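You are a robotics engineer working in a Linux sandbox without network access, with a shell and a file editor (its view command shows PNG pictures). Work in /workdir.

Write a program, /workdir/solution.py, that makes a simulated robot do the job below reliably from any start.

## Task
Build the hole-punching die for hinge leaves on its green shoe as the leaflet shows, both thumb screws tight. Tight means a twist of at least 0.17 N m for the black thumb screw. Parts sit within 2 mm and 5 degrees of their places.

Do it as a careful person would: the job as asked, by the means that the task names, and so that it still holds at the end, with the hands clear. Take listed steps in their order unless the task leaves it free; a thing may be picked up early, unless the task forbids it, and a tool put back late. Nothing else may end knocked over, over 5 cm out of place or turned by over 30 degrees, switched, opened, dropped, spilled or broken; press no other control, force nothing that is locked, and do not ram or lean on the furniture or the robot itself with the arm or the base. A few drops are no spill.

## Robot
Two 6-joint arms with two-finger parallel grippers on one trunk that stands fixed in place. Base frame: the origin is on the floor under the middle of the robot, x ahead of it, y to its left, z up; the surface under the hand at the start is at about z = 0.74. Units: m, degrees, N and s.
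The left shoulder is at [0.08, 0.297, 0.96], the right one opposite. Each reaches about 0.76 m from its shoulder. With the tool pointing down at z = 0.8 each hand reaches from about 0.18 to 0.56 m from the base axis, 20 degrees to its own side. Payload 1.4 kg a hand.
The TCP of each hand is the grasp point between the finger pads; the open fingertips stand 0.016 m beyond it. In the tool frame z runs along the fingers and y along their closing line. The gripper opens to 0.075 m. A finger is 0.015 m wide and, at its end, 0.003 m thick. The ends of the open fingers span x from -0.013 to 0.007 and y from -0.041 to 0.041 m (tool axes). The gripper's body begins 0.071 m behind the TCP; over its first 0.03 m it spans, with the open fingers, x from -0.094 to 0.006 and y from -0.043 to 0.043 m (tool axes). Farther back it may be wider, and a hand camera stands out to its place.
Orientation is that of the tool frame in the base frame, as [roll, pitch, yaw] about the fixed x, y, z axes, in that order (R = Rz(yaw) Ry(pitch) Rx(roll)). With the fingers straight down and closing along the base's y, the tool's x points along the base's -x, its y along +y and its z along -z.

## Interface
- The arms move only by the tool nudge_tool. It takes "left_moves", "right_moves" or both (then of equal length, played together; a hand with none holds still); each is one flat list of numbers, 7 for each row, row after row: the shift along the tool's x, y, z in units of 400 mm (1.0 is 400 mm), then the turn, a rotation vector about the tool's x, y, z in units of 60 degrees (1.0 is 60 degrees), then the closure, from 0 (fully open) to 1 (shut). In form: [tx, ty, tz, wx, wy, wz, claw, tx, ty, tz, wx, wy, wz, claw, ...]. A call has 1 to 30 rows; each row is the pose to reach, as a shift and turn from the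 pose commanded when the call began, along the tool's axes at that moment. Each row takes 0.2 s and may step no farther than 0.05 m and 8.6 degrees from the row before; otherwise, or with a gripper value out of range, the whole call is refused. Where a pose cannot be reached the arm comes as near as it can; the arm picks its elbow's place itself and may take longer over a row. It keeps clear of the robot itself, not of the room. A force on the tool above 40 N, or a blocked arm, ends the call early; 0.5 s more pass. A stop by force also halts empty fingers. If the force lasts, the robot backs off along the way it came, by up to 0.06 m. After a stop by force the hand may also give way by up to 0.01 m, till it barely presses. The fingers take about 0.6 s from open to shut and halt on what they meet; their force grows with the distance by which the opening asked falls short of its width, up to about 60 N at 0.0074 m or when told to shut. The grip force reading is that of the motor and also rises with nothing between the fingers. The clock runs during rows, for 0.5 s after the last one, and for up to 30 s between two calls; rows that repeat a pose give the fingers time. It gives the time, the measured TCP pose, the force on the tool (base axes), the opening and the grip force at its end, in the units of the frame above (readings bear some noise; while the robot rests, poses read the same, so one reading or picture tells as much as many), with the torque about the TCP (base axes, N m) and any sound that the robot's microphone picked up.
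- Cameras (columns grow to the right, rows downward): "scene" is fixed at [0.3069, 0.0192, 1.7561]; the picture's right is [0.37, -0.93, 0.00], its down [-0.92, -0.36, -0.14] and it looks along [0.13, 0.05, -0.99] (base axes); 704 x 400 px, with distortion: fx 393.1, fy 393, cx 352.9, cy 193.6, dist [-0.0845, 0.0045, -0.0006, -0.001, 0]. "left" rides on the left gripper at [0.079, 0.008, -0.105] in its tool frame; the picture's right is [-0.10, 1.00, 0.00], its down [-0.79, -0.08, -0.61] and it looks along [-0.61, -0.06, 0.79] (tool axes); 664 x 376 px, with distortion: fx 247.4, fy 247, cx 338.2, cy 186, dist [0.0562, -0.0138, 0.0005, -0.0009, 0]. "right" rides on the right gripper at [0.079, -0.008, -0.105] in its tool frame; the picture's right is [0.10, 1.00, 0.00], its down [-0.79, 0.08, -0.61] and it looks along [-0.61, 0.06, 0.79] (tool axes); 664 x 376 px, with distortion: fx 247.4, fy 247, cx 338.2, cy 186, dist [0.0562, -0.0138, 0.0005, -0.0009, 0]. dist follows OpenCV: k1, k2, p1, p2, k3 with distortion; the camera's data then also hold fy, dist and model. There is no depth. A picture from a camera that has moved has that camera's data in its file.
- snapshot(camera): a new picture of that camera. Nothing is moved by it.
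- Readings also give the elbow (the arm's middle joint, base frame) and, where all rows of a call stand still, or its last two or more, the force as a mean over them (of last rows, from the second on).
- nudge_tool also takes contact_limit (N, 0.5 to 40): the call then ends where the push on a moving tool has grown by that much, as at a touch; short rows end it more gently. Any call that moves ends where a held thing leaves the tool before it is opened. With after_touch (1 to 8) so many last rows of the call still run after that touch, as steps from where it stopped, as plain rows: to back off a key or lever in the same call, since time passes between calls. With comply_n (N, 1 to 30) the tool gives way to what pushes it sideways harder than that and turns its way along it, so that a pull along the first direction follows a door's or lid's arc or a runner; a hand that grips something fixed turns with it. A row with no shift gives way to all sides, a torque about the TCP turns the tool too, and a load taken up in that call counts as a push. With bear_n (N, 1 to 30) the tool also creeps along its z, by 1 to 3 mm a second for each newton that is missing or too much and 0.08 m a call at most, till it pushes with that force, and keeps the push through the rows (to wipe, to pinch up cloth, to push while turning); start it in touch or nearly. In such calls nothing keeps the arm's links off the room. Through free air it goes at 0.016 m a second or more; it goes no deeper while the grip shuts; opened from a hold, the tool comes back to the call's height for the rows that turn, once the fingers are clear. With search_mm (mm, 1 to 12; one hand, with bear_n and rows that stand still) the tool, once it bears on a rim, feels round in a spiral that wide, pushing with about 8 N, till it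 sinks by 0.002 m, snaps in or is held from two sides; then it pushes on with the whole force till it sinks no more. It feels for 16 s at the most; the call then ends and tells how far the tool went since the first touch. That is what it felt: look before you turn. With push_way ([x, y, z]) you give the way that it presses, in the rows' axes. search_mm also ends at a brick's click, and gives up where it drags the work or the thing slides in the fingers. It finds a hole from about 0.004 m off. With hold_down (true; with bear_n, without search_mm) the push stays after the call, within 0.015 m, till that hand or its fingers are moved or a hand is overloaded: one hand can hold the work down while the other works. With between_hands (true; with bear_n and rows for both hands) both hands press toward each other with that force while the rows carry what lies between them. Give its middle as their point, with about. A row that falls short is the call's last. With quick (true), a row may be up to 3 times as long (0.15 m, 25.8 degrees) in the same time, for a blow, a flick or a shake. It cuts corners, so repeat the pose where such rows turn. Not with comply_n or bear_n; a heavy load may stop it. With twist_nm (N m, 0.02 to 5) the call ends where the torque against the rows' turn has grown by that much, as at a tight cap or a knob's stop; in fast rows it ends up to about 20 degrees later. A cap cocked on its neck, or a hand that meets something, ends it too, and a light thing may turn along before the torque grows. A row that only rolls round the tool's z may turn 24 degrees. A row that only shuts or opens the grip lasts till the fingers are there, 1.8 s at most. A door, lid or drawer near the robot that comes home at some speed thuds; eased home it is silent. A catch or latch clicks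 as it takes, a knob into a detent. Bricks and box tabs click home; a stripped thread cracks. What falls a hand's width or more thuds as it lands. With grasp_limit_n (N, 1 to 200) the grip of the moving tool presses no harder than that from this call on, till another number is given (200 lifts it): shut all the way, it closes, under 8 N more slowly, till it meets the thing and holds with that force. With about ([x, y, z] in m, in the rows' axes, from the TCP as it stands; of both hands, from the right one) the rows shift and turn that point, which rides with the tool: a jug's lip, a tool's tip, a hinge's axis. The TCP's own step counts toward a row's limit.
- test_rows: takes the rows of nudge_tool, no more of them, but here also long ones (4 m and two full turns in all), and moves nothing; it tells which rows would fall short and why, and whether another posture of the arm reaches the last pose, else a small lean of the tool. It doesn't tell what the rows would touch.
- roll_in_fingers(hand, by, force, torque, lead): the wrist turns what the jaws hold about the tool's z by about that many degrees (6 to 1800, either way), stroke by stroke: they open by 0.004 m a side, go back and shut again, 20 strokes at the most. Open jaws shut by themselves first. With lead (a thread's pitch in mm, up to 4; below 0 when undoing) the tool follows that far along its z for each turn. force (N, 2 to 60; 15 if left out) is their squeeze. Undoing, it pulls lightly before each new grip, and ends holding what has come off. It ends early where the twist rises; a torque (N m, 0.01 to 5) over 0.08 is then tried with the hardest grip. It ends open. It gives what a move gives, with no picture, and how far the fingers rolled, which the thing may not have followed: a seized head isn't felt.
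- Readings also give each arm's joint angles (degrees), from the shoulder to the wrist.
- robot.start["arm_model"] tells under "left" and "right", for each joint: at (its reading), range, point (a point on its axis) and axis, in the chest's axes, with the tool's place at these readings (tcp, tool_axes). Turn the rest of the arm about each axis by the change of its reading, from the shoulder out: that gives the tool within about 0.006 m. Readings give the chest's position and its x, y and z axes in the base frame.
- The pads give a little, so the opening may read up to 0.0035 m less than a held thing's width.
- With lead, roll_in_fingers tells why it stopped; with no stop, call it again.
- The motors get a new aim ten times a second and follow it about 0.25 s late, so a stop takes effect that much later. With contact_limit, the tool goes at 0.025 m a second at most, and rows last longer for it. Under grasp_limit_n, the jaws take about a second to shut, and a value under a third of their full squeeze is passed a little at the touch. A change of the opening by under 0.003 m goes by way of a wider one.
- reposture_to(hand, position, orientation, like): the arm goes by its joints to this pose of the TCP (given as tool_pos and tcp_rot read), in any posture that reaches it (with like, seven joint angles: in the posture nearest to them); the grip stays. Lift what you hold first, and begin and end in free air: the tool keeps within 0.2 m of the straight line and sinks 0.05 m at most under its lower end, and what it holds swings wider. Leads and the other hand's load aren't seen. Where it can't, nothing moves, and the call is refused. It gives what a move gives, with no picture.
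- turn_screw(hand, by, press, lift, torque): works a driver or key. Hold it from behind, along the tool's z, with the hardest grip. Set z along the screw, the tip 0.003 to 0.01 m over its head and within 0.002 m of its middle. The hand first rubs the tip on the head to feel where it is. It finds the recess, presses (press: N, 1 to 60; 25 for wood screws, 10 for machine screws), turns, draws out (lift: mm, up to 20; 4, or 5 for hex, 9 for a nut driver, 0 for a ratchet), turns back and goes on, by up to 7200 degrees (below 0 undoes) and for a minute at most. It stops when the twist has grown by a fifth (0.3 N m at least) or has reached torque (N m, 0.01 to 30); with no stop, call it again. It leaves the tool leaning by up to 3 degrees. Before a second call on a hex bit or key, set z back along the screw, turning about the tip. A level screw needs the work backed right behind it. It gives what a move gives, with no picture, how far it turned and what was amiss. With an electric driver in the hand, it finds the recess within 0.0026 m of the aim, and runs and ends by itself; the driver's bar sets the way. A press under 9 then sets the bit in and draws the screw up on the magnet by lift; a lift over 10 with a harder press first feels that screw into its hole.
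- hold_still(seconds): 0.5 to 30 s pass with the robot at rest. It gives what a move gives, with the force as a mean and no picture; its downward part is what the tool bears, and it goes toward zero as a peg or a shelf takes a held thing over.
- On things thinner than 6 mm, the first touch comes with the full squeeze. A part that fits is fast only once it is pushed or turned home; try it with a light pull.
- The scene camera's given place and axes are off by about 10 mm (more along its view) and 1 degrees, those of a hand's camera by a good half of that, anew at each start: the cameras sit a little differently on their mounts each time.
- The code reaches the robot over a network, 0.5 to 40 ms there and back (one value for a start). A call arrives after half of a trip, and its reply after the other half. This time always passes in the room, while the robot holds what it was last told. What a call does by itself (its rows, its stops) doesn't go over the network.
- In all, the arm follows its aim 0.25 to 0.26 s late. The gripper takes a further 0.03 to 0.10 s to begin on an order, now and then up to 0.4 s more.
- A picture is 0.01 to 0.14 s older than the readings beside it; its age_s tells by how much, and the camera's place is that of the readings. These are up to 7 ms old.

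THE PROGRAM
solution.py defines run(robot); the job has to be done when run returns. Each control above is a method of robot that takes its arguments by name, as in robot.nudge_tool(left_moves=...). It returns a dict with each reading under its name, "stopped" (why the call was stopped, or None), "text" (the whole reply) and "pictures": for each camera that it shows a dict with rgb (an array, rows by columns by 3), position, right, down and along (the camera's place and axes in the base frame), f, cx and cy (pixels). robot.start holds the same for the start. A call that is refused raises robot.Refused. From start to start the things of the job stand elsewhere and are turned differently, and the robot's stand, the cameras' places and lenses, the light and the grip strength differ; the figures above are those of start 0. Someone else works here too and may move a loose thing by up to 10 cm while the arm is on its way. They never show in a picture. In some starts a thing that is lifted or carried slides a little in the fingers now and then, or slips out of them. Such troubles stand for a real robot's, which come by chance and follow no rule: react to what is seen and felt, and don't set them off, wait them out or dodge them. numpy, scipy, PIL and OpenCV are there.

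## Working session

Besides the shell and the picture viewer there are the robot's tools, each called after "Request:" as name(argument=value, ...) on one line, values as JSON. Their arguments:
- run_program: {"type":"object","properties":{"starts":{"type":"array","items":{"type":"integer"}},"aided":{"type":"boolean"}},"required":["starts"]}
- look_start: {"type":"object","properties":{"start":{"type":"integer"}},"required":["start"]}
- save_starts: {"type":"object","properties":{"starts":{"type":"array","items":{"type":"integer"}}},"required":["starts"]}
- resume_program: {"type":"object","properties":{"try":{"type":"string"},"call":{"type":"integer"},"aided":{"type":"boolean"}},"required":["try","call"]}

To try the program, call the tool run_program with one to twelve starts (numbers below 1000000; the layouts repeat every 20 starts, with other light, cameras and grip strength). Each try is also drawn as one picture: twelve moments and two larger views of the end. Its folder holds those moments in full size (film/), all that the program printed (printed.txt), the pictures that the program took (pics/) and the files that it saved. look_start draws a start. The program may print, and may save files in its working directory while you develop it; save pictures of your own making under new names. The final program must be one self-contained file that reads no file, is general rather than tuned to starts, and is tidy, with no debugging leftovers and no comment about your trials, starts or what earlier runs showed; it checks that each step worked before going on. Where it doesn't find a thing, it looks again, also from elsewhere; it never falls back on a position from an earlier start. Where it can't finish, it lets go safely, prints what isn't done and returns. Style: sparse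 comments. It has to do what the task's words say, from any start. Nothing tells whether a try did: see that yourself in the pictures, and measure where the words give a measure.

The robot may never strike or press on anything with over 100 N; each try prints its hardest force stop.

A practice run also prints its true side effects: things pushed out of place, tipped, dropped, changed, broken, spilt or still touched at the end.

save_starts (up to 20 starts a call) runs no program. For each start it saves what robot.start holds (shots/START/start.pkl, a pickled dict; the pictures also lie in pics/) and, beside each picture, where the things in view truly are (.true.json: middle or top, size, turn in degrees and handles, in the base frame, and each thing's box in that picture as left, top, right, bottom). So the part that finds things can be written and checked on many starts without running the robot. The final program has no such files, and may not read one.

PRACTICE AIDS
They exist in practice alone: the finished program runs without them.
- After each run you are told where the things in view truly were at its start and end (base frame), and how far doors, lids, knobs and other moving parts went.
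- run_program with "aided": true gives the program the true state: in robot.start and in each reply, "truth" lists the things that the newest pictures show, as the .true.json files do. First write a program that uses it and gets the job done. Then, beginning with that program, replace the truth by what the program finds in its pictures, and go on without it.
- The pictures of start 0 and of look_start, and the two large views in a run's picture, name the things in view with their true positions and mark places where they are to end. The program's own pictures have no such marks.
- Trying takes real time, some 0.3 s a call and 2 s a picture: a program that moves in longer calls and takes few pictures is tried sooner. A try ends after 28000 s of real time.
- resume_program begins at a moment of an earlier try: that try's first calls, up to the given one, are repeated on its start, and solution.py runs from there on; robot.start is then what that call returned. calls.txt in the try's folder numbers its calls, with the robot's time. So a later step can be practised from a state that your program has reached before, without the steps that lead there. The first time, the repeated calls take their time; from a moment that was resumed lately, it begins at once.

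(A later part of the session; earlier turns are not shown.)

```bash
cd /workdir; cat src/c_arm.py
```

```text
# ---------------------------------------------------------------- arms

# The errors of an arm: of its joints (fixed, under its weight, under a load, backlash, scale, unruly), its base and its camera.
OFFSET, SAG, YIELD, PLAY, GAIN, DRIFT, BASE, MOUNT = (slice(6 * i, 6 * i + 6) for i in range(8))
DRIFT_SIGMA = np.array([.05, .05, .07, .1, .1, .1])
STIFFNESS = np.array([80, 80, 80, 10, 10, 10.]) * DEG
HAND_SOLIDS = [Solid(corners((-94, 8), (-48, 48), (-69, -150))), Solid(corners((66, 100), (-26, 26), (-95, -126))),
               Solid(corners((8, 70), (-16, 16), (-103, -121)))]
FULL_OPENING = .075
GRIP = 45
MOST_LEAD = .085
# A joint trails its command by friction, friction under load, an offset and sag under load.
LEAD = np.array([[.42, 0, 0, 0], [.9, .06, -.1, 0], [.7, .04, -.2, 0], [.8, 0, -.1, 0], [.7, 0, 0, 0], [.62, 0, 0, 0]])
LEAD_SIGMA = np.array([[.1, 0, .05, 0], [.3, .04, .2, .04], [.2, .05, .2, .05], [.2, .1, .2, .2], [.15, .1, .1, .2], [.15, .1, .1, .2]])
LEAD_SCATTER = np.array([.06, .25, .2, .15, .15, .15])


class Trouble(Exception):
    pass


class State:
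    """What the motors of one arm read."""

    def __init__(self, q, lag, opening, force):
        self.q, self.lag, self.opening, self.force = q, lag, opening, force


class Arm:
    def __init__(self, robot, world, name):
        self.robot, self.world, self.name = robot, world, name
        self.side = 1 if name == 'left' else -1
        self.errors = np.zeros(MOUNT.stop)
        self.errors[SAG] = [.05, .03, .03, .4, .4, .3]
        self.errors[YIELD] = [.05, .04, .03, .4, .5, .3]
        self.errors[PLAY] = [.14, .04, .02, .04, .1, .08]
        sigma = np.r_[[1, 1, 1.3, 1.8, 1.5, 1.5], [.02, .06, .15, .3, .3, .2], .2 * self.errors[YIELD],
                      [.03, .03, .03, .04, .04, .04], [.006] * 6, DRIFT_SIGMA, [.003] * 6, [.006] * 3, [.008] * 3]
        self.slot = world.add_states(np.diag(sigma ** 2))
        world.arms.append(self)
        along = unit(np.array([-.6094, -.0597 * self.side, .7906]))
        down = unit(cross(along, np.array([-.0975 * self.side, .9952, 0])))
        self.mount = np.array([.079, .0076 * self.side, -.1045]), np.c_[cross(down, along), down, along]
        self.lead = LEAD.copy()
        self.lead_covariance = [np.diag(sigma ** 2) for sigma in LEAD_SIGMA]
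        self.trim = np.zeros(3)
        self.adrift = True
        self.held = None
        self.claw = 0.
        self.state = None
        self.read(robot.start)
        self.command = self.state.q.copy()

    # What is known about the pose

    def read(self, reply, force=np.zeros(3), via=None):
        q = np.delete(reply[self.name + '_joint angles'], 2)
        p, R, points, axes = forward(self.side, q)
        read_R = Rotation.from_euler('xyz', reply[self.name + '_tcp_rot'], degrees=True).as_matrix()
        weight = 1 / np.array([1e-4] * 3 + [1e-3] * 3)
        J = jacobian(p, points, axes) * weight[:, None]
        miss = np.r_[reply[self.name + '_tool_pos'] - p, rotvec(read_R @ R.T)] * weight
        q = q + np.linalg.solve(J.T @ J + np.eye(6) / .04 ** 2, J.T @ miss)
        lag = np.zeros(6) if self.state is None else self.lag_at(q, via)
        if self.state is not None:
            self.wander(q - self.state.q)
        self.state = State(q, lag, reply[self.name + '_grip_width'], force + self.weight())
        self.twist = reply[self.name + '_torque'][2]
        self.felt = np.array(reply.get(self.name + '_mean force', reply[self.name + '_wrist_force']))  # DEV

    def weight(self):
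        return -9.8 * UP * (self.held.shape.mass if self.held else 0)

    def lag_at(self, q, via):
        """Where each joint stands in its backlash, from -1 to 1, once it has gone to q, last turning back at via."""
        lag, before = self.state.lag, self.state.q
        for after in (q,) if via is None else (via, q):
            lag, before = np.clip(lag + (after - before) / np.maximum(self.errors[PLAY], .03), -1, 1), after
        return lag

    def wander(self, step):
        """Lets the part of the joint errors that follows no rule change with the way gone."""
        if abs(step).max() < .01:
            return
        kept = np.exp(-norm(step) / 25 - .02)
        k = slice(self.slot.start + DRIFT.start, self.slot.start + DRIFT.stop)
        P = self.world.P
        P[k] *= kept
        P[:, k] *= kept
        P[k, k] += np.diag(DRIFT_SIGMA ** 2 * (1 - kept ** 2))
        self.errors[DRIFT] *= kept

    def correct(self, change):
        self.errors += change[self.slot]

    def error_terms(self, state):
        p, R, points, axes = forward(self.side, state.q)
        own, load = gravity_torque(R, points, axes), (cross(p - points, state.force) * axes).sum(1)
        return np.array([np.ones(6), own, load, -state.lag, state.q - [0, 60, 80, 20, 90, 0], np.ones(6)])

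    def joint_errors(self, terms):
        return (self.errors[:DRIFT.stop].reshape(-1, 6) * terms).sum(0)

    def base(self):
        R = rot(self.errors[BASE][3:])
        return self.errors[BASE][:3] + self.shoulder - R @ self.shoulder, R

    @property
    def shoulder(self):
        return np.array([.06, .3 * self.side, .96])

    def tool(self, state=None):
        """True pose of the tool, and its twist for a change of the filter's state."""
        state = state or self.state
        if not hasattr(state, 'terms'):
            state.terms = self.error_terms(state)
        p, R, points, axes = forward(self.side, state.q + self.joint_errors(state.terms))
        A = np.zeros((6, len(self.world.P)))
        own = A[:, self.slot]
        own[:, :DRIFT.stop] = np.tile(jacobian(p, points, axes), len(state.terms)) * state.terms.ravel()
        own[:, BASE] = lever(p - self.shoulder)
        shift, turn = self.base()
        return turn @ p + shift, turn @ R, A

    def camera_in_tool(self):
        return self.mount[0] + self.errors[MOUNT][:3], rot(self.errors[MOUNT][3:]) @ self.mount[1]

    def camera(self, state=None):
        p, R, A = self.tool(state)
        cp, cR = self.camera_in_tool()
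        A = lever(R @ cp) @ A
        A[:, self.slot][:, MOUNT] = twice(R)
        return p + R @ cp, R @ cR, A

    def solids(self, state=None, whole=True):
        state = state or self.state
        p, R, _ = self.tool(state)
        fingers = [(solid, p + R[:, 1] * sign * state.opening / 2, R) for sign in (1, -1) for solid in FINGER_SOLIDS[sign]]
        return fingers + [(solid, p, R) for solid in HAND_SOLIDS if whole]

    def angles(self, p, R):
        """Roughly the readings for a pose or for a stack of poses; nan where it is out of reach."""
        shift, turn = self.base()
        return inverse(self.side, (p - shift) @ turn, turn.T @ R) - self.errors[OFFSET]

    def joints_for(self, p, R, before=None):
        """The readings at which the tool truly has this pose."""
        rough, before = self.angles(p, R), before or self.state
        if np.isnan(rough).any():
            raise Trouble('a pose is out of reach')
        free = rough + self.errors[OFFSET] - self.joint_errors(self.error_terms(State(rough, before.lag, 0, self.weight())))
        lag = np.where(abs(free - before.q) > .03, np.sign(free - before.q), before.lag)
        return State(free + self.errors[PLAY] * (lag - before.lag), lag, before.opening, self.weight())

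    def look(self):
        return View(self.robot.snapshot(camera=self.name)['pictures'][self.name], self)

    def calibrate_mount(self, views):
        """Finds how the camera sits on the hand from the fingers' outline in the mean of some pictures."""
        view = views[-1]
        mean = View({'rgb': np.mean([v.rgb for v in views], 0).astype(np.uint8), 'f': view.focal[0], 'fy': view.focal[1],
                     'cx': view.centre[0], 'cy': view.centre[1], 'dist': view.dist}, self)
        mean.state = view.state
        lines = []
        for sign in (1, -1):
            V = (FINGER_OUTLINE + [0, view.state.opening / MM / 2, 0]) * [1, sign, 1]
            lines += [segment(V[i], V[i + 1], 2.5) for i in (0, 1, 2, 4, 5, 6)]
        lines, known, fits = np.vstack(lines) * MM, self.errors[MOUNT].copy(), []
        for shift in np.vstack([np.zeros(3), corners(*[(-6 * MM, 6 * MM)] * 3)]):
            self.errors[MOUNT] = known + np.r_[shift, 0, 0, 0]
            for _ in range(3):
                mean.locate()
                outline = Outline(mean, None, self.tool(view.state), lines, np.zeros(len(lines), bool))
                outline.prepare()
                change, learnt = self.world.align([outline])
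                self.errors[MOUNT] += change[self.slot][MOUNT]
            fits.append((outline.fit, self.errors[MOUNT].copy(), learnt))
        dev('print', 'mount', [fit[0] for fit in fits], max(fits, key=lambda fit: fit[0])[1][:3] / MM)  # DEV
        _, self.errors[MOUNT], learnt = max(fits, key=lambda fit: fit[0])
        self.world.P -= (learnt + learnt.T) / 2

    # Motion

    def distance(self, a, b):
        return norm(forward(self.side, a)[0] - forward(self.side, b)[0])

    def moves(self, rows):
        p0, R0 = forward(self.side, self.command)[:2]
        poses = [forward(self.side, q)[:2] for q in rows]
        return {self.name + '_moves': [float(x) for p, R in poses
                                       for x in (*(R0.T @ (p - p0) / .4), *(rotvec(R0.T @ R) / DEG / 60), self.claw)]}

    def send(self, commands, force=np.zeros(3), via=None, **options):
        """Plays joint commands as rows, cut into steps that the tool accepts."""
        rows, before = [], self.command
        last = forward(self.side, before)[:2]
        for q in commands:
            p, R = forward(self.side, q)[:2]
            count = int(max(norm(p - last[0]) / .045, norm(rotvec(last[1].T @ R)) / DEG / 7.8)) + 1
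            rows += [before + (q - before) * (k + 1) / count for k in range(count)]
            before, last = q, (p, R)
        for i in range(0, len(rows), 30):
            reply = self.robot.nudge_tool(**self.moves(rows[i:i + 30]), **options)
            self.command = rows[i:i + 30][-1]
            self.read(reply, force, via if i + 30 >= len(rows) else None)
            if reply['stopped'] or 'out of reach' in reply['text']:
                self.adrift = True
                if reply['stopped'] or norm(forward(self.side, self.command)[0] - reply[self.name + '_tool_pos']) > 6 * MM:
                    self.command = self.rest(self.state.q)
                    raise Trouble(reply['stopped'] or 'the arm fell short')
        return reply

    def reposture(self, q):
        """Goes to joint readings by an absolute order, after which the commanded pose is known again."""
        p, R = forward(self.side, q)[:2]
        orientation = Rotation.from_matrix(R).as_euler('xyz', degrees=True)
        self.read(self.robot.reposture_to(hand=self.name, position=p.tolist(), orientation=orientation.tolist(),
                                          like=np.insert(q, 2, 0).tolist()))
        self.command, self.adrift = q, False

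    def anchor(self):
        self.reposture(self.rest(self.state.q))

    def allows(self, path):
        """Whether the robot's own body leaves room for these joint readings."""
        try:
            return "robot's body" not in self.robot.test_rows(**self.moves(path))['text']
        except self.robot.Refused:
            return True

    def give(self, q, force):
        """By how much the joints yield to a force on the tool."""
        p, _, points, axes = forward(self.side, q)
        return (cross(p - points, force) * axes).sum(1) / STIFFNESS

    def lead_terms(self, q, way):
        _, R, points, axes = forward(self.side, q)
        torque = gravity_torque(R, points, axes)
        return np.c_[way, way * abs(torque), np.ones(6), torque]

    def rest(self, q, way=np.zeros(6)):
        """The command under which the joints come to q, going this way against their friction."""
        return q + (self.lead_terms(q, way) * self.lead).sum(1) - self.give(q, self.weight())

    def learn_lead(self, command, stretch):
        q, way = self.state.q, np.sign(stretch)
        terms, miss = self.lead_terms(q, way), command - self.rest(q, way)
        for j in np.flatnonzero((abs(stretch) > 1) & (abs(miss) < 1.5)):
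            spread = self.lead_covariance[j] @ terms[j]
            gain = spread / (terms[j] @ spread + LEAD_SCATTER[j] ** 2)
            self.lead[j] += gain * miss[j]
            self.lead_covariance[j] -= np.outer(gain, spread)

    def learn_trim(self, miss):
        """Takes in by how much a landing fell short of its aim."""
        self.trim = np.clip(self.trim + .4 * np.clip(miss, -2.5 * MM, 2.5 * MM), -3.75 * MM, 3.75 * MM)

    def leading(self, path, push=0.):
        """Commands that take the joints through a path while the tool pushes down, and each joint's last stretch."""
        commands, stretch, before = [], np.zeros(6), self.state.q
        for q in path:
            step = (q - before) * (abs(q - before) > .03)
            stretch, before = step + stretch * (step * stretch >= 0), before + step
            commands.append(self.rest(q, np.sign(stretch)) - self.give(q, push * UP))
        return commands, stretch

    def turning_point(self, path, stretch):
        return np.where(abs(stretch) > .5, path[-1] - stretch, self.state.q)

    def follow(self, path, hold=3, trim=0.):
        """Goes through joint readings and eases the motors there. Returns by how much the joints fell short."""
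        commands, stretch = self.leading(path)
        commands = [c + trim for c in commands]
        self.send(commands + commands[-1:] * hold + [self.rest(path[-1])], via=self.turning_point(path, stretch))
        if not self.adrift and self.distance(path[-1], self.state.q) > .02:
            self.ease()
            raise Trouble('the hand has met something')
        if hold >= 2:
            self.learn_lead(commands[-1], stretch)
        return path[-1] - self.state.q

    def line(self, *legs, state=None):
        """Joint readings along straight legs, each given by the true pose at its end and the length of its steps."""
        state = state or self.state
        p0, R0, _ = self.tool(state)
        path = []
        for p, R, step in legs:
            w = rotvec(R0.T @ R)
            count = int(max(norm(p - p0) / step, norm(w) / DEG / 6)) + 1
            for t in (np.arange(count) + 1) / count:
                state = self.joints_for(p0 + (p - p0) * t, R0 @ rot(w * t), state)
                path.append(state.q)
            p0, R0 = p, R
        return path

    def approach(self, p, R):
        """Joint readings that come down on a pose, each joint from the same side every time, so that its friction repeats."""
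        tip, _, points, axes = forward(self.side, self.joints_for(p, R).q)
        J = jacobian(tip, points, axes)[:3]
        step = np.array([.9, 2, 2, 0, 0, 1.8])
        step[3:5] = np.linalg.lstsq(J[:2, 3:5], -J[:2] @ step, rcond=.2)[0]
        step[3:5] = np.copysign(abs(step[3:5]).clip(1, 6), step[3:5])
        q = self.joints_for(p, R, State(self.joints_for(p, R).q - step, -np.sign(step), 0, self.weight())).q
        descent = [np.clip(q - step * t, JOINT_LOW, JOINT_HIGH) for t in (1, 1, *np.linspace(1, 0, 7))]
        return self.line((p + 12 * MM * UP, R, .012)) + descent

    def bear(self, path, push=0.):
        """Goes through joint readings toward something, and stays against it."""
        commands, stretch = self.leading(path, push)
        self.send(commands + commands[-1:] * 2, push * UP, self.turning_point(path, stretch))

    def press(self, more):
        """Pushes down harder by so many N, as far as the command may lead the soft joints."""
        change = -self.give(self.state.q, UP)
        more = np.clip((MOST_LEAD - self.distance(self.command, self.state.q)) / self.distance(self.command + change, self.command), 0, more)
        self.send([self.command + change * more * t for t in (.35, .7, 1, 1, 1)], self.state.force - self.weight() + more * UP)

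    def shoulder_twist(self, q):
        p, _, points, axes = forward(self.side, q)
        return jacobian(p, points, axes)[:, 1]

    def dip(self, depth):
        """Lowers the tool by the shoulder alone; the other joints stay stuck where they are."""
        step = np.eye(6)[1] * depth / -self.shoulder_twist(self.state.q)[2]
        self.bear([self.state.q + step * t for t in (.4, .7, 1)])

    def ease(self):
        self.send([(self.command + self.rest(self.state.q)) / 2] + [self.rest(self.state.q)] * 2)

    def spans(self, body):
        return -4 * MM < self.state.opening - body.shape.width < (2 if body.shape.round else 18) * MM

    def set_opening(self, opening):
        self.claw = float(np.clip(1 - opening / FULL_OPENING, 0, 1))

    def grip(self, opening, force=GRIP):
        self.set_opening(opening)
        self.send([self.command] * 2, grasp_limit_n=force)
```

```bash
cd /workdir; cat src/e_plan.py
```

```text
# ---------------------------------------------------------------- planning

def finger_points():
    """Points on the back of one finger, in its own frame."""
    points = []
    for z in (16, 12, 7, 1, -6, -14, -23, -33, -45, -58, -71):
        back, thick = np.interp(z, (-71, -10.5, 16), (-84, -30, -7)), np.interp(z, (-71, -10.5, 16), (33, 7.8, 2.8))
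        points += [(x, thick, z) for x in np.linspace(back, 6, int((6 - back) / 9) + 2)] + [(back, 0, z), (6, 0, z)]
    return np.array(points) * MM


FINGER_POINTS = finger_points()
HAND_POINTS = MM * np.vstack([corners(np.linspace(-94, 8, 8), np.linspace(-45, 45, 7), (-70,)),
                              corners((-94, 8), np.linspace(-48, 48, 7), (-88, -106, -125, -150)),
                              corners((-60, -26), (-48, 48), (-100, -150)), corners((20, 35, 50), (-14, 14), (-103,)),
                              corners((66, 83, 100), (-24, -8, 8, 24), (-95, -126)),
                              corners((-85, -44, 0, 35), (-35, 0, 35), (-175, -215))])
ARM_SPHERES = np.array([(0, 0, 0), (-10, 0, -45), (0, 0, -90), (-70, 0, -90), (85, 0, -115), (0, 0, -166), (-44, 0, -166)]) * MM
ARM_RADII = np.array([20, 40, 50, 78, 30, 45, 40, 40, 40, 40, 40]) * MM
ARM_GAP = .04
NO_WAY = 1e3


def both_fingers(opening):
    """Points on the fingers at one opening, or at each of several."""
    points = FINGER_POINTS + np.multiply.outer(opening, EYE[1] / 2)[..., None, :]
    return np.concatenate([points, points * [1, -1, 1]], -2)


def placed(points, p, R):
    return points.astype(np.float32) @ R.swapaxes(-1, -2).astype(np.float32) + p[..., None, :].astype(np.float32)


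def depth_in(relief, X, margin):
    """How far each set of points must rise to clear the things by this margin."""
    return (relief.height(X, margin) - X[..., 2]).max(-1)


def spheres(side, q, p, R):
    """Centres of spheres that cover hand, wrist and forearm."""
    hand = placed(ARM_SPHERES, p, R)
    out = yawed(-side * q[..., 0])[..., 0]
    upper, last = (np.sin(a * DEG)[..., None] * out + np.cos(a * DEG)[..., None] * UP for a in (q[..., 1], q[..., 1:4].sum(-1)))
    elbow, wrist = np.array([.06, .3 * side, .96]) + .02 * out + .264 * upper, hand[..., -1, :] - .074 * last
    return np.concatenate([hand] + [(wrist + (elbow - wrist) * t)[..., None, :] for t in (0, .25, .5, .75)], -2)


def spheres_along(arm, path):
    poses = [forward(arm.side, q)[:2] for q in path]
    return spheres(arm.side, np.array(path), np.array([p for p, _ in poses]), np.array([R for _, R in poses]))


def gap_between(many, others):
    """For each pose of one arm, the least gap to any of the poses of the other."""
    radii = np.tile(ARM_RADII, len(others))
    return (norm(many[:, :, None] - others.reshape(-1, 3), axis=-1) - ARM_RADII[:, None] - radii).min((1, 2))


def trunk_room(centres):
    """Roughly how far wrist and camera stay from the trunk."""
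    wrist, camera = centres[..., 6, :], centres[..., 4, :]
    return np.minimum(np.hypot(wrist[..., 0] - .12, np.maximum(wrist[..., 2] - .97, 0) * .6) - .125,
                      np.hypot(camera[..., 0] - .09, np.maximum(.88 - camera[..., 2], 0)) - .06)


def posture_cost(arm, p, R, lift, least_room=4):
    """How awkward tool poses are for an arm, which must also rise by lift."""
    q, risen = arm.angles(p, R), arm.angles(p + lift * UP, R)
    room = np.minimum(joint_room(q), joint_room(risen))
    q, elbow = np.nan_to_num(q), np.nan_to_num(np.minimum(q, risen)[..., 2])
    trunk = trunk_room(spheres(arm.side, q, p, R))
    tilt = lean(-R[..., 2])
    cost = (tilt / 35) ** 2 * (1 + (R[..., 2, 0] > 0)) + (q[..., 5] / 90) ** 2 + (np.maximum(16 - room, 0) / 6) ** 2
    cost += (np.maximum(58 - elbow, 0) / 14) ** 2
    cost += np.maximum(.015 - trunk, 0) * 100 + np.maximum(-arm.side * p[..., 1], 0) * 5
    return np.where((room > least_room) & (trunk > -.03), cost, NO_WAY)


def pad_cover(points, p, R):
    """For each tool pose, how many of the points lie between the pads."""
    x, _, z = np.moveaxis((points - p[:, None]).astype(np.float32) @ R.astype(np.float32) / MM, -1, 0)
    inset = np.minimum(np.minimum(6 - x, 16 - z), (x + 7 + .87 * (16 - z)) * .75)
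    return (np.clip(inset / 2 + .5, 0, 1) * (z > -12)).sum(1)


class Grasps:
    """Ways to hold a part: tool poses in its frame, each of which may be spun about its z."""

    def __init__(self, p, R, cost, spins, given=False):
        self.p, self.R, self.cost, self.spins, self.given = p, R, cost, yawed(spins), given

    @classmethod
    def of_round(cls, shape):
        tilt, depth, tip = (a.ravel() for a in np.meshgrid(np.arange(-135, 136, 7.5), (-6, -4, -2, 0, 2, 5, 8, 12), range(3)))
        R = tool_axes(0, tilt)
        p = np.outer(shape.height - depth * MM, UP) - apply(R, np.array([(-1, 0, 8), (-4.5, 0, 13.5), (3.5, 0, 13.5)])[tip] * MM)
        widest = shape.pieces[(shape.pieces[:, ::2] == shape.radius).all(1)][0]
        contact = pad_cover(np.outer(np.arange(widest[1], widest[3], .5 * MM), UP), p, R) / 2
        good = contact > 4.2
        return cls(p[good], R[good], (12 / contact[good]) ** 2, np.arange(0, 360, 10))

    @classmethod
    def of_plate(cls, shape):
        """Across the width; askew or rolled ones serve to fetch a plate from the edge of the reach."""
        tilt, rise, roll, askew = (a.ravel() for a in np.meshgrid(np.arange(-45, 53, 7.5), (-1, 2, 4, 6), (-12, -6, 0, 6, 12),
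                                                                  (-28, -14, 0, 14, 28)))
        R = turned(1, roll) @ tool_axes(90 + askew, tilt)
        p = (np.outer(rise, UP) - apply(R, np.c_[6.5 * np.sign(tilt) - .5, 0 * tilt, 0 * tilt + 16])) * MM
        contact = np.min([pad_cover(corners((x,), np.arange(-50, 50, 2) * MM, np.arange(1, shape.height / MM, 2) * MM), p, R)
                          for x in (-shape.width / 2, shape.width / 2)], 0) / 4
        good, along = contact > 3, np.array([-45, -30, -18, -8, 0, 8, 18, 30, 45])
        cost = (12 / contact[good]) ** 2 + abs(roll[good]) / 2 + abs(askew[good]) / 3
        p = p[good] + np.outer(along, EYE[1])[:, None] * MM
        return cls(np.vstack(p), np.tile(R[good], (len(along), 1, 1)), np.hstack(cost + (along[:, None] / 9) ** 2), [0, 180])

    @classmethod
    def in_hand(cls, body):
        return cls((-body.p @ body.R)[None], body.R.T[None], np.zeros(1), np.arange(0, 360, 5 if body.shape.round else 180), True)

    def at(self, p, R):
        """Tool poses for every grasp and spin."""
        turn = (R @ self.spins)[None]
        return p + apply(turn, self.p[:, None]), turn @ self.R[:, None]


class Station:
    """A pose at which a part is taken or left, with the cost of each way of holding it there."""

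    def __init__(self, body, p, R, lift, taking, guided=False):
        self.world, self.shape, self.p, self.R = body.world, body.shape, p, R
        self.lift, self.taking, self.guided = lift, taking, guided
        others = self.world.lying(but=body)
        middle = p + R @ body.shape.centre
        self.near = Relief(others, middle, (.13, .17), MM)
        self.far = Relief(others, middle, (.3, .3), 3 * MM)
        for solid in body.shape.solids:
            self.far.add(solid, p, R)
        self.gaps = (7 * MM, 3 * MM) if taking else (4 * MM, 2 * MM)

    def slant(self, R):
        """The angle between the fingers' closing line and the width of a plate."""
        return np.arccos(abs(R[..., 1] @ self.R[:, 0]).clip(.5, 1)) * (not self.shape.round)

    def crowding(self, p, R):
        """The cost of nearness to other things, and the opening that the fingers should have."""
        X = placed(HAND_POINTS, p, R)
        room = -depth_in(self.far, X, 6 * MM)
        cost = np.where(room > 2 * MM, np.maximum(.015 - room, 0) * 150 + (depth_in(self.far, X, 15 * MM) > 0), NO_WAY)
        width = self.shape.width / np.cos(self.slant(R)) + .022 * np.tan(self.slant(R))
        best, openings = np.full(len(p), NO_WAY), width + 2 * self.gaps[0]
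        for gap, extra in zip(self.gaps, (0, 1.5)):
            k = np.flatnonzero((cost < NO_WAY) & (best > extra))
            X = placed(both_fingers(width[k] + 2 * gap), p[k], R[k])
            room = -depth_in(self.near, X, MM)
            own = np.where(room > .4 * MM, extra + np.maximum(2 * MM - room, 0) * 500, NO_WAY)
            own += sum(weight * (depth_in(self.near, X, margin * MM) > 0) for margin, weight in ((2, 2), (4, 1), (8, .4)))
            openings[k] = np.where(own < best[k], width[k] + 2 * gap, openings[k])
            best[k] = np.minimum(best[k], own)
        return cost + best, openings

    def opening(self, p, R):
        return self.crowding(p[None], R[None])[1][0]

    def costs(self, grasps, wanted=True):
        """Cost by arm, grasp and spin. More is put up with for a grasp that is already made."""
        p, R = grasps.at(self.p + UP * (3 * MM if grasps.given else 0 if self.taking else MM), self.R)
        total = np.full((2, *p.shape[:2]), NO_WAY)
        fit = abs(R[..., 2, 1]) < .3 if self.shape.round else self.slant(R) < (5 if self.guided else 90) * DEG
        usable = fit & np.reshape(wanted, (-1, 1)) & (R[..., 2, 2] < -.35) & (p[..., 2] > TABLE)
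        p, R = p[usable], R[usable]
        posture = np.array([posture_cost(arm, p, R, self.lift, 1 if grasps.given else 4) for arm in self.world.arms])
        reached = np.flatnonzero(posture.min(0) < NO_WAY)
        for k in np.array_split(reached, len(reached) // 1000 + 1):
            posture[:, k] += self.crowding(p[k], R[k])[0] + (R[k, 2, 1] / .15) ** 2 * self.shape.round
        total[:, usable] = np.minimum(posture, NO_WAY)
        return total


def outer_points(arm):
    opening = max(arm.state.opening, (1 - arm.claw) * FULL_OPENING)
    points = [HAND_POINTS, both_fingers(opening)]
    if arm.held:
        shape = arm.held.shape
        points.append(np.vstack([shape.points, shape.lines[:, :3]]) @ arm.held.R.T + arm.held.p)
    return np.vstack(points)


def raised(arm, relief, p, R, gap=.012):
    """The lowest point above p, within reach, at which the hand and its load clear the things by a gap."""
    rise = depth_in(relief, placed(outer_points(arm), p, R), 9 * MM + gap / 2) + gap
    rises = np.linspace(np.clip(rise, 0, .2), 0, 12)
    reached = joint_room(arm.angles(p + np.outer(rises, UP), np.tile(R, (12, 1, 1)))) > 2
    return p + UP * rises[reached.argmax()] * reached.any()


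def way_out(arm, relief, p, R):
    """p, or a point beside it if the reach ends there below the tops of things."""
    shifts = .035 * corners((0, -1, 1), (0, -1, 1), (0, .5, 1))
    cost = sum(np.maximum(depth_in(relief, placed(outer_points(arm), p + t * shifts, R), t * 12 * MM) + 4 * MM, 0) for t in (.25, .5, 1))
    cost[1:] += MM + NO_WAY * (joint_room(arm.angles(p + shifts, np.tile(R, (len(shifts), 1, 1)))) < 2)[1:]
    return p + shifts[cost.argmin()]


def between(corners_of_path, step=5.):
    path = []
    for a, b in zip(corners_of_path, corners_of_path[1:]):
        count = int(abs(b - a).max() / step) + 1
        path += [a + (b - a) * (k + 1) / count for k in range(count)]
    return path


def crossing(arm, relief, start, goal, gap):
    """Joint readings that lead over the things from one raised pose to another; slowly if the gap cannot be kept."""
    points, ways = outer_points(arm), []
    lower = min(start[0][2], goal[0][2])
    for rise, back in [(0, 0)] + [(rise, back) for rise in (.025, .05, .08, .11, .14, .18) for back in (0, .7)]:
        ends = []
        for p, R in (start, goal):
            up = max(lower + rise - p[2], 0)
            ends += [(p, R), (p + up * (UP - back * unit((p - arm.shoulder) * [1, 1, 0])), R)]
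        if rise and min(joint_room(arm.angles(*pose)) for pose in ends[1::2]) < 2:
            continue
        turns = [arm.joints_for(*ends[k]).q for k in (0, 1, 3, 2)]
        samples = between(turns, 1.5)
        p, R = (np.array(x) for x in zip(*(arm.tool(State(q, arm.state.lag, 0, arm.weight()))[:2] for q in samples)))
        X, trunk = placed(points, p, R), trunk_room(spheres(arm.side, np.array(samples), p, R))
        near, close = depth_in(relief, X, 6 * MM + gap / 2) + gap - 3 * MM, depth_in(relief, X, 12 * MM) + 12 * MM
        cost = np.maximum([near, 20 * close, (min(trunk[0], trunk[-1], 0) - trunk) / 10], 0).sum()
        if close.max() < 11 * MM:
            speed = np.interp(near.max(), (2 * MM, 12 * MM), (6.5, 2.5))
            ways.append((cost, between(turns[:2]) + turns[1:2] + between(turns[1:3], speed) + between(turns[2:])))
            if cost == 0:
                break
    if not ways:
        raise Trouble('there is no free way')
    return min(ways, key=lambda way: way[0])[1]


def in_sight(world, eye, targets, hands):
    """The share of the target points that nothing hides."""
    seen = np.ones(len(targets), bool)
    solids = [(solid, *b.pose()[:2]) for b in world.bodies for solid in b.shape.solids]
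    for solid, p, R in solids + hands:
        seen &= ~solid.hides((eye - p) @ R, (targets - p) @ R, -.3 * MM)
    return seen.mean()


def vantages(arm, relief, target, best_elevation, best_distance):
    """Tool poses from which the arm's camera sees a point past its fingers, with their costs."""
    heading, elevation, distance, aside, above = (a.ravel() for a in np.meshgrid(
        np.arange(-120, 121, 15), (25, 35, 45, 55, 70), (.15, .19, .24, .3, .36), (-35, 0, 35), (14, 27)))
    R = tool_axes(heading + aside, 52.4 + above - elevation)
    eyes = target - distance[:, None] * (yawed(heading) @ turned(1, elevation))[..., 0]
    p = eyes - R @ arm.mount[0]
    cost = posture_cost(arm, p, R, 0) * .3 + abs(distance - best_distance) * 20 + abs(aside) / 100
    cost += ((elevation - best_elevation) / 25) ** 2
    C = apply((R @ arm.mount[1]).swapaxes(1, 2), target - eyes)
    k = np.flatnonzero((cost < 100) & (abs(C[:, 1] / C[:, 2]) < .6))
    k = k[depth_in(relief, placed(outer_points(arm), p[k], R[k]), 24 * MM) < -.02]
    centres = spheres(arm.side, arm.angles(p[k], R[k]), p[k], R[k])
    free = trunk_room(centres) > .01
    return p[k][free], R[k][free], eyes[k][free], cost[k][free], centres[free]
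```

```bash
cd /workdir; ls runs | tail -20; grep -nE "TAKE|PUT|TROUBLE|SEEK|found|review|checkpoint|grip|lower" runs/033_start101/out.txt | awk -F: '$1>0' | grep -nE "" | sed -n 1,400p | grep -A200 -m1 "TAKE punch [^p]" | cut -c1-220 | head -120; cat w/mock.py
```

```text
032_start105
032_start107
032_start108
032_start110
032_start111
032_start113
032_start117
032_start119
033_start100
033_start101
033_start104
033_start107
033_start110
033_start119
033_start123
033_start126
033_start132
033_start135
033_start136
033_start138
96:335: 795 TAKE punch [0.321 0.395 0.74 ] lean 0.0 arm 0 cost 3.83 0.18 tilt 15.01
97:337: 806    lower [ 1.1  1.3  0.6]
98:339: 807    grip 10.50
99:341: 809  PUT cost 0.51 True foot [13.6 -0.6 47.5] axis [13.7 -0.7] sd [0.5 0.2 0.7]
100:354:[checkpoint punch at 0 mm: call 508 t=846.0 cpu=43]
101:355: 846 TAKE punch [0.541 0.037 0.745] lean 0.4 arm 0 cost 5.27 1.23 tilt 22.10
102:357: 861    lower [ 1.7  0.4  2.7]
103:358: 864    lower [ 2.8  1.5  2.3]
104:359: 867    lower [ 1.1 -0.7  1.7]
105:360: 870    lower [-2.0  0.6 -0.1]
106:362: 872    grip 10.60
107:364: 874  PUT cost 0.42 True foot [14.9 -0.2 48.3] axis [22.4 -0.3] sd [0.5 0.2 0.8]
108:374:[checkpoint punch at 26 mm: call 539 t=900.4 cpu=44]
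109:375: 918    review punch [0.518 0.238 0.744] lean 88.3 0.42
110:376: 918 TROUBLE  it cannot be reached
111:377: 938    review punch [0.518 0.238 0.744] lean 89.2 0.41
112:378: 938 TROUBLE  it cannot be reached
113:379: 938 TAKE punch [0.518 0.238 0.743] lean 85.2 arm 0 cost 251.64 0.46 tilt 12.99
114:381: 947    lower [ 0.0  1.5 -0.2]
115:383: 949    grip 10.50
116:385: 951  PUT cost 1000.00 True foot [38.5 -0.2 11.6] axis [  95. -178.] sd [0.4 0.2 1.4]
117:387: 953 TROUBLE  there is no place for the punch as it is held
118:388: 953  PUT cost 1008.00 True foot [36.1 -0.3 13. ] axis [  97.2 -176.9] sd [0.6 0.2 1.9]
119:389: 972 SEEK [punch] [ 0.367  0.100  0.750] 4
120:392:1018  found punch [0.345 0.113 0.744] lean 84.9 0.50
121:393:1018 TAKE punch [0.345 0.113 0.743] lean 85.1 arm 0 cost 250.47 0.02 tilt 4.86
122:395:1036    lower [ 1.9  0.9  0.7]
123:396:1039    lower [ 0.4  1.3  1.1]
124:398:1040    grip 10.60
125:400:1043  PUT cost 1000.00 True foot [38.6 -0.2 16.6] axis [88.7 -9.7] sd [0.5 0.2 1.7]
126:402:1045 TROUBLE  there is no place for the punch as it is held
127:403:1045  PUT cost 1008.00 True foot [36.3 -0.4 19.3] axis [ 89.4 -42.7] sd [0.6 0.2 2.2]
128:404:1055 SEEK [punch] [ 0.368  0.098  0.750] 4
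129:406:1100  found punch [0.344 0.111 0.744] lean 85.2 0.48
130:407:1100 TAKE punch [0.344 0.111 0.743] lean 85.1 arm 0 cost 250.51 0.02 tilt 4.86
131:409:1118    lower [ 1.2  1.1  1.0]
132:411:1120    grip 11.00
133:413:1122  PUT cost 1000.00 True foot [29.   0.2 15.8] axis [89.6 32.4] sd [0.5 0.2 1.4]
134:415:1124 TROUBLE  there is no place for the punch as it is held
135:416:1124  PUT cost 1008.00 True foot [26.2  0.3 18.3] axis [ 90.9 157.9] sd [0.7 0.1 2. ]
136:417:1133 SEEK [punch] [ 0.375  0.092  0.750] 4
137:421:1178 SEEK [punch] [ 0.530  0.045  0.781] 3
138:422:1214 SEEK [punch] [ 0.371  0.094  0.745] 3
139:425:1247 SEEK [punch] [ 0.370  0.094  0.745] 3
140:426:1281 SEEK [punch] [ 0.593  0.064  0.760] 3
141:427:1310 SEEK [punch] [ 0.386  0.166  0.759] 3
142:428:1341 SEEK [punch] [ 0.470  0.000  0.740] 2
143:429:1368 SEEK [punch] [ 0.270  0.000  0.740] 2
144:430:1389 SEEK [punch] [ 0.470  0.210  0.740] 2
145:433:1399 SEEK [punch] [ 0.523  0.140  0.783] 3
146:434:1425 SEEK [punch] [ 0.494  0.166  0.782] 3
147:435:1451 SEEK [punch] [ 0.270  0.210  0.740] 2
148:436:1475 SEEK [punch] [ 0.660  0.000  0.740] 2
149:437:1493 SEEK [punch] [ 0.660  0.210  0.740] 2
150:438:1502 SEEK [punch] [ 0.470 -0.210  0.740] 2
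151:439:1513 SEEK [punch] [ 0.270 -0.210  0.740] 2
152:440:1535 SEEK [punch] [ 0.470  0.420  0.740] 2
153:441:1550 SEEK [punch] [ 0.270  0.420  0.740] 2
154:442:1561 SEEK [punch] [ 0.660 -0.210  0.740] 2
155:443:1572 SEEK [punch] [ 0.660  0.420  0.740] 2
156:444:1581 SEEK [punch] [ 0.470 -0.420  0.740] 2
157:445:1594 SEEK [punch] [ 0.270 -0.420  0.740] 2
158:446:1605 SEEK [punch] [ 0.660 -0.420  0.740] 2
159:447:1614 SEEK [punch] [ 0.526  0.079  0.779] 3
160:448:1644 SEEK [punch] [ 0.370  0.094  0.745] 3
161:450:1677  found punch [0.353 0.104 0.744] lean 84.9 0.56
162:451:1677 TAKE punch [0.353 0.104 0.743] lean 85.1 arm 1 cost 252.14 1.36 tilt 4.95
163:453:1697    lower [ 0.8 -2.0  0.6]
164:454:1700    lower [ 0.628 -0.761  0.878]
165:456:1702    grip 10.50
166:459:1704  PUT cost 1000.00 True foot [40.2  1.  19.9] axis [84.6  7.4] sd [0.5 0.2 2.2]
167:461:1706 TROUBLE  there is no place for the punch as it is held
168:462:1706  PUT cost 1008.00 True foot [39.1  1.3 24.9] axis [76.6  1.6] sd [0.6 0.2 2.6]
169:463:1717 SEEK [punch] [ 0.399 -0.038  0.750] 4
170:465:1762  found punch [ 0.386 -0.019  0.742] lean 85.8 0.38
171:466:1762 TAKE punch [ 0.386 -0.019  0.743] lean 85.1 arm 1 cost 13.57 1.98 tilt 17.64
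172:468:1778    lower [ 2.5  0.3  1.6]
173:469:1781    lower [ 0.1  0.0  0.3]
174:471:1782    grip 10.70
175:473:1784  PUT cost 3.62 True foot [37.7  0.1 31.5] axis [64.8 -0.1] sd [0.4 0.2 1. ]
176:486:[checkpoint punch at -26 mm: call 949 t=1818.2 cpu=103]
177:487:1818 TAKE top plate [ 0.336 -0.007  0.741] lean 0.4 arm 0 cost 3.04 0.56 tilt 22.43
178:489:1833    lower [ 0.1 -0.9  1.5]
179:490:1836    lower [ 0.6  0.3 -0.8]
180:492:1838    grip 41.80
181:494:1840  PUT cost 0.92 True foot [ 5.8  0.2 17.8] axis [22.5  0.2] sd [0.1 0.1 0.2]
182:510:[checkpoint top plate at 0 mm: call 983 t=1876.3 cpu=105]
183:511:1876 TAKE screw [0.378 0.157 0.741] lean 0.7 arm 0 cost 2.16 0.19 tilt 15.21
184:513:1885    lower [ 1.3  0.6  1.1]
185:515:1887    grip 23.70
186:517:1889  PUT cost 0.17 True foot [10.3 -0.5 41.3] axis [14.2 -0.7] sd [0.3 0.1 0.4]
187:526:[checkpoint screw at 46 mm: call 1008 t=1910.8 cpu=107]
188:527:1911 TAKE screw [0.702 0.407 0.74 ] lean 1.0 arm 0 cost 5.36 1.93 tilt 45.82
189:529:1920    lower [ 1.1  2.2  3.4]
190:530:1924    lower [-0.2  1.1  1.6]
191:531:1927    lower [ 0.5 -1.1  1.7]
192:532:1930    lower [ 2.3  0.0  2.7]
193:533:1934    lower [ 0.0 -0.2  0.3]
194:535:1935    grip 23.50
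195:537:1937  PUT cost 1.50 True foot [22.7  0.6 38. ] axis [42.7  0.9] sd [0.3 0.1 0.5]
196:546:[checkpoint screw at -46 mm: call 1038 t=1965.5 cpu=108]
197:549:1974    lower [-0.5  0.6  0.6]
198:620:[checkpoint screw at 46 mm: call 1177 t=2251.4 cpu=111]
199:623:2259    lower [ 1.5  0.2  1.1]
200:689:[checkpoint screw at -46 mm: call 1307 t=2516.2 cpu=115]
201:692:2548    lower [ 0.9  0.9  2.2]
202:693:2551    lower [ 1.0  0.1 -0.2]
203:710:2621    lower [ 2.2 -0.3  5.1]
204:711:2624    lower [ 1.5  0.4  2.5]
205:712:2627    lower [ 1.3 -0.1  1.1]
206:722:[checkpoint ring the plates: call 1386 t=2676.4 cpu=120]
# kinematic mock of the robot: checks the planner on all layouts
import sys; sys.path.insert(0,'/workdir/w')
from map import *
import dbg
class Rb:
    start=pickle.load(open('/workdir/shots/0/start.pkl','rb'))
    class Refused(Exception): pass
OUT=[]; T=[0]; VERB=[False]
def mdev(what,*a):
    if what=='print' and VERB[0]: print('%4.0f'%T[0],' '.join(map(fmt,a)))
    if what!='print': return
    if a[0]=='TAKE': OUT.append('%s%s:%.0f'%(a[1].kind[:2]+'P'*('plate' in a[1].kind),'LR'[a[3]],a[5]))
    if a[0]==' PUT cost': OUT.append('>%.0f'%a[1] if a[2] is True else '>stand(%.2f,%.2f)'%tuple(a[2][:2]))
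    if a[0]=='TROUBLE': OUT.append('!'+str(a[1])+str(a[2]))
    if a[0]=='SWING': OUT.append('swing%s:%d/%.0f'%('LR'[a[1]],a[3],a[2]))
M.dev=mdev
def send(s,commands,force=np.zeros(3),via=None,**o):
    T[0]+=.2*len(commands)+.5
    if joint_room(np.array(commands)).min()<-2: s.adrift=True; raise Trouble('the arm fell short')
    if o.get('check',True):
        rel=Relief(s.world.lying(),cell=2*MM) if len(commands)>8 else None
        if rel is not None:
            pts=np.vstack([HAND_POINTS]); d=max(depth_in(rel,placed(pts,*s.tool(State(q,np.zeros(6),0,np.zeros(3)))[:2]),0) for q in commands[::2])
            if d>0: OUT.append('HIT%.0f'%(d/MM))
    s.command=commands[-1]; s.state=State(commands[-1],s.lag_at(commands[-1],via),s.state.opening,s.weight()); s.twist=.5*(s.claw>.99)
Arm.send=send; Arm.rest=lambda s,q,way=None:q; Arm.give=lambda s,q,f:0*q; Arm.learn_lead=lambda *a:None; Arm.allows=lambda *a:True; Arm.spans=lambda *a:True
def rep(s,q): send(s,[q]); s.adrift=False
Arm.reposture=rep
def grip(s,opening,force=0):
    s.set_opening(opening); s.state.opening=opening or .012; T[0]+=1.5
Arm.grip=grip
Job.look=lambda *a:1
rng=np.random.default_rng(0)
def sight_load(s,arm,eyes,shift,turn):
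    b=arm.held; arm.state.opening=b.shape.width
    if shift==1 and turn==3 and not getattr(b,'slid',0):
        b.slid=1
        b.R=rot(np.zeros(3))@b.R
        if not b.shape.round:
            if abs(b.R[1,0])>np.cos(6*DEG): pass
        r=turned(1,rng.normal()*2); b.p=PADS+r@(b.p-PADS)+rng.normal(size=3)*[MM,0,.7*MM]; b.R=r@b.R
Job.sight_load=sight_load
Arm.felt=np.zeros(3)
def press(s,more):
    p,R,_=s.tool(); s.bear(s.line((p-.003*UP,R,.01)))
Arm.press=press
def insert(s,arm,place,like,eyes):
    arm.bear(arm.approach(*carrying(arm.held,*place.entry(),like))); arm.bear(arm.line((*carrying(arm.held,*place.home(),like),.005))); T[0]+=8; return True
def sight_screw(s,arm,screw): screw.p[2]=s.shoe.p[2]+SCREW_HOME
Job.sight_screw=sight_screw; Job.review=lambda *a:None;  Job.has_dropped_in=lambda *a:False
Body.tie=lambda *a:None
oldput=Job.put
def put(s,arm,place):
    b=arm.held; e=oldput(s,arm,place); p,R=place.home(); b.p=p
    b.R=R if b.shape.round or b.R[:,1]@R[:,1]>0 else R@yawed(180)
    if b.shape.round and abs(R[2,2])<.7: b.p,b.R=(x[0] for x in b.shape.laid(Relief([]),(b.middle()+rng.normal(size=3)*.003)[None],bearing(R[None,:,2])+rng.normal()*8))
    return e
def centre(s):
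    for sc in s.world.all('screw'):
        for a in rng.uniform(0,360,2):
            try: s.nudge(sc,yawed(a)[:,0])
            except Trouble as e: OUT.append('!nudge%.0f'%a)
    s.centred=True
Job.centre=centre
Job.put=put; Job.settle=lambda *a:None
def lose(s,b):
    OUT.append('dropped%.0f'%lean(b.R[:,2]))
    if b.shape.round: b.p,b.R=(x[0] for x in b.shape.laid(Relief([]),b.middle()[None],bearing(b.R[None,:,2])))
    return Trouble('lost')
Job.lose=lose
def seek(s,*a):
    if s.traces and len(s.world.all('bush'))<3: s.world.add('bush',[.56,-.14,TABLE],EYE,.5,.5)
    s.traces.clear()
Job.seek=seek
def make(i,seed=0):
    global rng; rng=np.random.default_rng(seed)
    job=Job(Rb); w=job.world; L=layout(i); w.random=np.random.default_rng(seed)
    pil=min([t['centre'] for t in L if t['name']=='guide pillar'],key=lambda c:c[1]); sh=np.array([pil[0]-.03,pil[1]-.295,.762])
    fs=[f for f in sorted(glob.glob('/workdir/w/worlds/*.pkl')) if int(f.split('start')[1][:-4])%20==i]
    found=[b for f in fs for b in pickle.load(open(f,'rb'))]
    job.shoe=w.add('shoe',sh,EYE,.01,.01); w.add('rack',sh+[-.0195,.282,.001],EYE,.01,.01); w.add('tray',sh+[-.01,-.27,-.004],EYE,.01,.01)
    lf=[b for b in found if b[0]=='leaflet']; w.add(*(lf[0] if lf else ('leaflet',sh+[.215,0,-.022],EYE)),.01,.01)
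    for t in L:
        k=NAMES[t['name']]; c=np.array(t['centre']); S=SHAPES[k]
        near=[b for b in found if b[0]==k and norm(b[1]+b[2]@S.centre-c)<.012]
        R=yawed(t['yaw']+90) if 'plate' in k else EYE
        if t['tilt']>2:
            if near: R=rot(unit(swing(UP,near[0][2][:,2]))*t['tilt']*DEG)@R
            else:
                rel=Relief(w.bodies[:3],cell=MM); Rs=[rot(np.r_[np.cos(a),np.sin(a),0]*t['tilt']*DEG)@R for a in np.arange(0,360,5)*DEG]
                R=min(Rs,key=lambda R:depth_in(rel,(S.lines[:,:3]-S.centre)@R.T+c,0))
        w.add(k,c-R@S.centre,R,.5,.5)
    s0=w.all('screw')[0].p; o=[b for b in found if b[0]=='screw' and norm(b[1]-s0)>.02]
    if o: w.add('screw',o[0][1]*[1,1,0]+UP*(TABLE if abs(o[0][1][2]-TABLE)<.003 else o[0][1][2]),EYE,.5,.5)
    else:
        G=corners(np.arange(.25,.6,.01),np.arange(-.4,.4,.01),(TABLE,)); G=G[Relief(w.bodies).height(G,.04)<TABLE+MM]; w.add('screw',G[rng.integers(len(G))],EYE,.5,.5)
    for k in os.environ.get('LAY','').split():
        b=w.all(k)[0]; G=corners(np.arange(.25,.62,.01),np.arange(-.4,.4,.01),(TABLE,)); rel=Relief([x for x in w.bodies if x is not b])
        G=G[(rel.height(G,b.shape.reach+.01)<TABLE+MM)]; b.p,b.R=(x[0] for x in b.shape.laid(rel,G[rng.integers(len(G))][None],rng.uniform(0,360,1)))
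    for k in os.environ.get('FLIP','').split():
        b=w.all(k)[0]; G=corners(np.arange(.25,.6,.01),np.arange(-.4,.4,.01),(TABLE,)); rel=Relief([x for x in w.bodies if x is not b])
        G=G[(rel.height(G,b.shape.reach+.01)<TABLE+MM)]; b.p,b.R=G[rng.integers(len(G))]+b.shape.height*UP,turned(1,180)
    for a in job.arms:
        a.errors[OFFSET]=rng.normal(size=6)*[1,1,1.3,1.8,1.5,1.5]; a.errors[BASE]=rng.normal(size=6)*.003; a.errors[PLAY]=0
        a.reposture(a.joints_for(*mirrored(a,PARK)).q)
    job.survey=lambda:None
    return job
def one(a):
    i,seed=a; t=time.time(); OUT.clear(); T[0]=0; job=make(i,seed)
    try: job.build(); end='OK'
    except Trouble as e: end='FAIL '+str(e)
    except Exception: end=traceback.format_exc()
    o=' '.join(OUT).replace(' >','>')
    return '%2d %s sim%.0f cpu%.0f %s'%(i,end,T[0],time.time()-t,o)
if __name__=='__main__':
    seed=int(os.environ.get('SEED',0)); A=[(int(x),seed) for x in sys.argv[1:]] or [(i,seed) for i in range(20)]
    if len(A)==1: VERB[0]=bool(os.environ.get('V')); print(one(A[0]))
    else:
        with multiprocessing.Pool(2) as P:
            for o in P.imap(one,A): print(o,flush=True)
```

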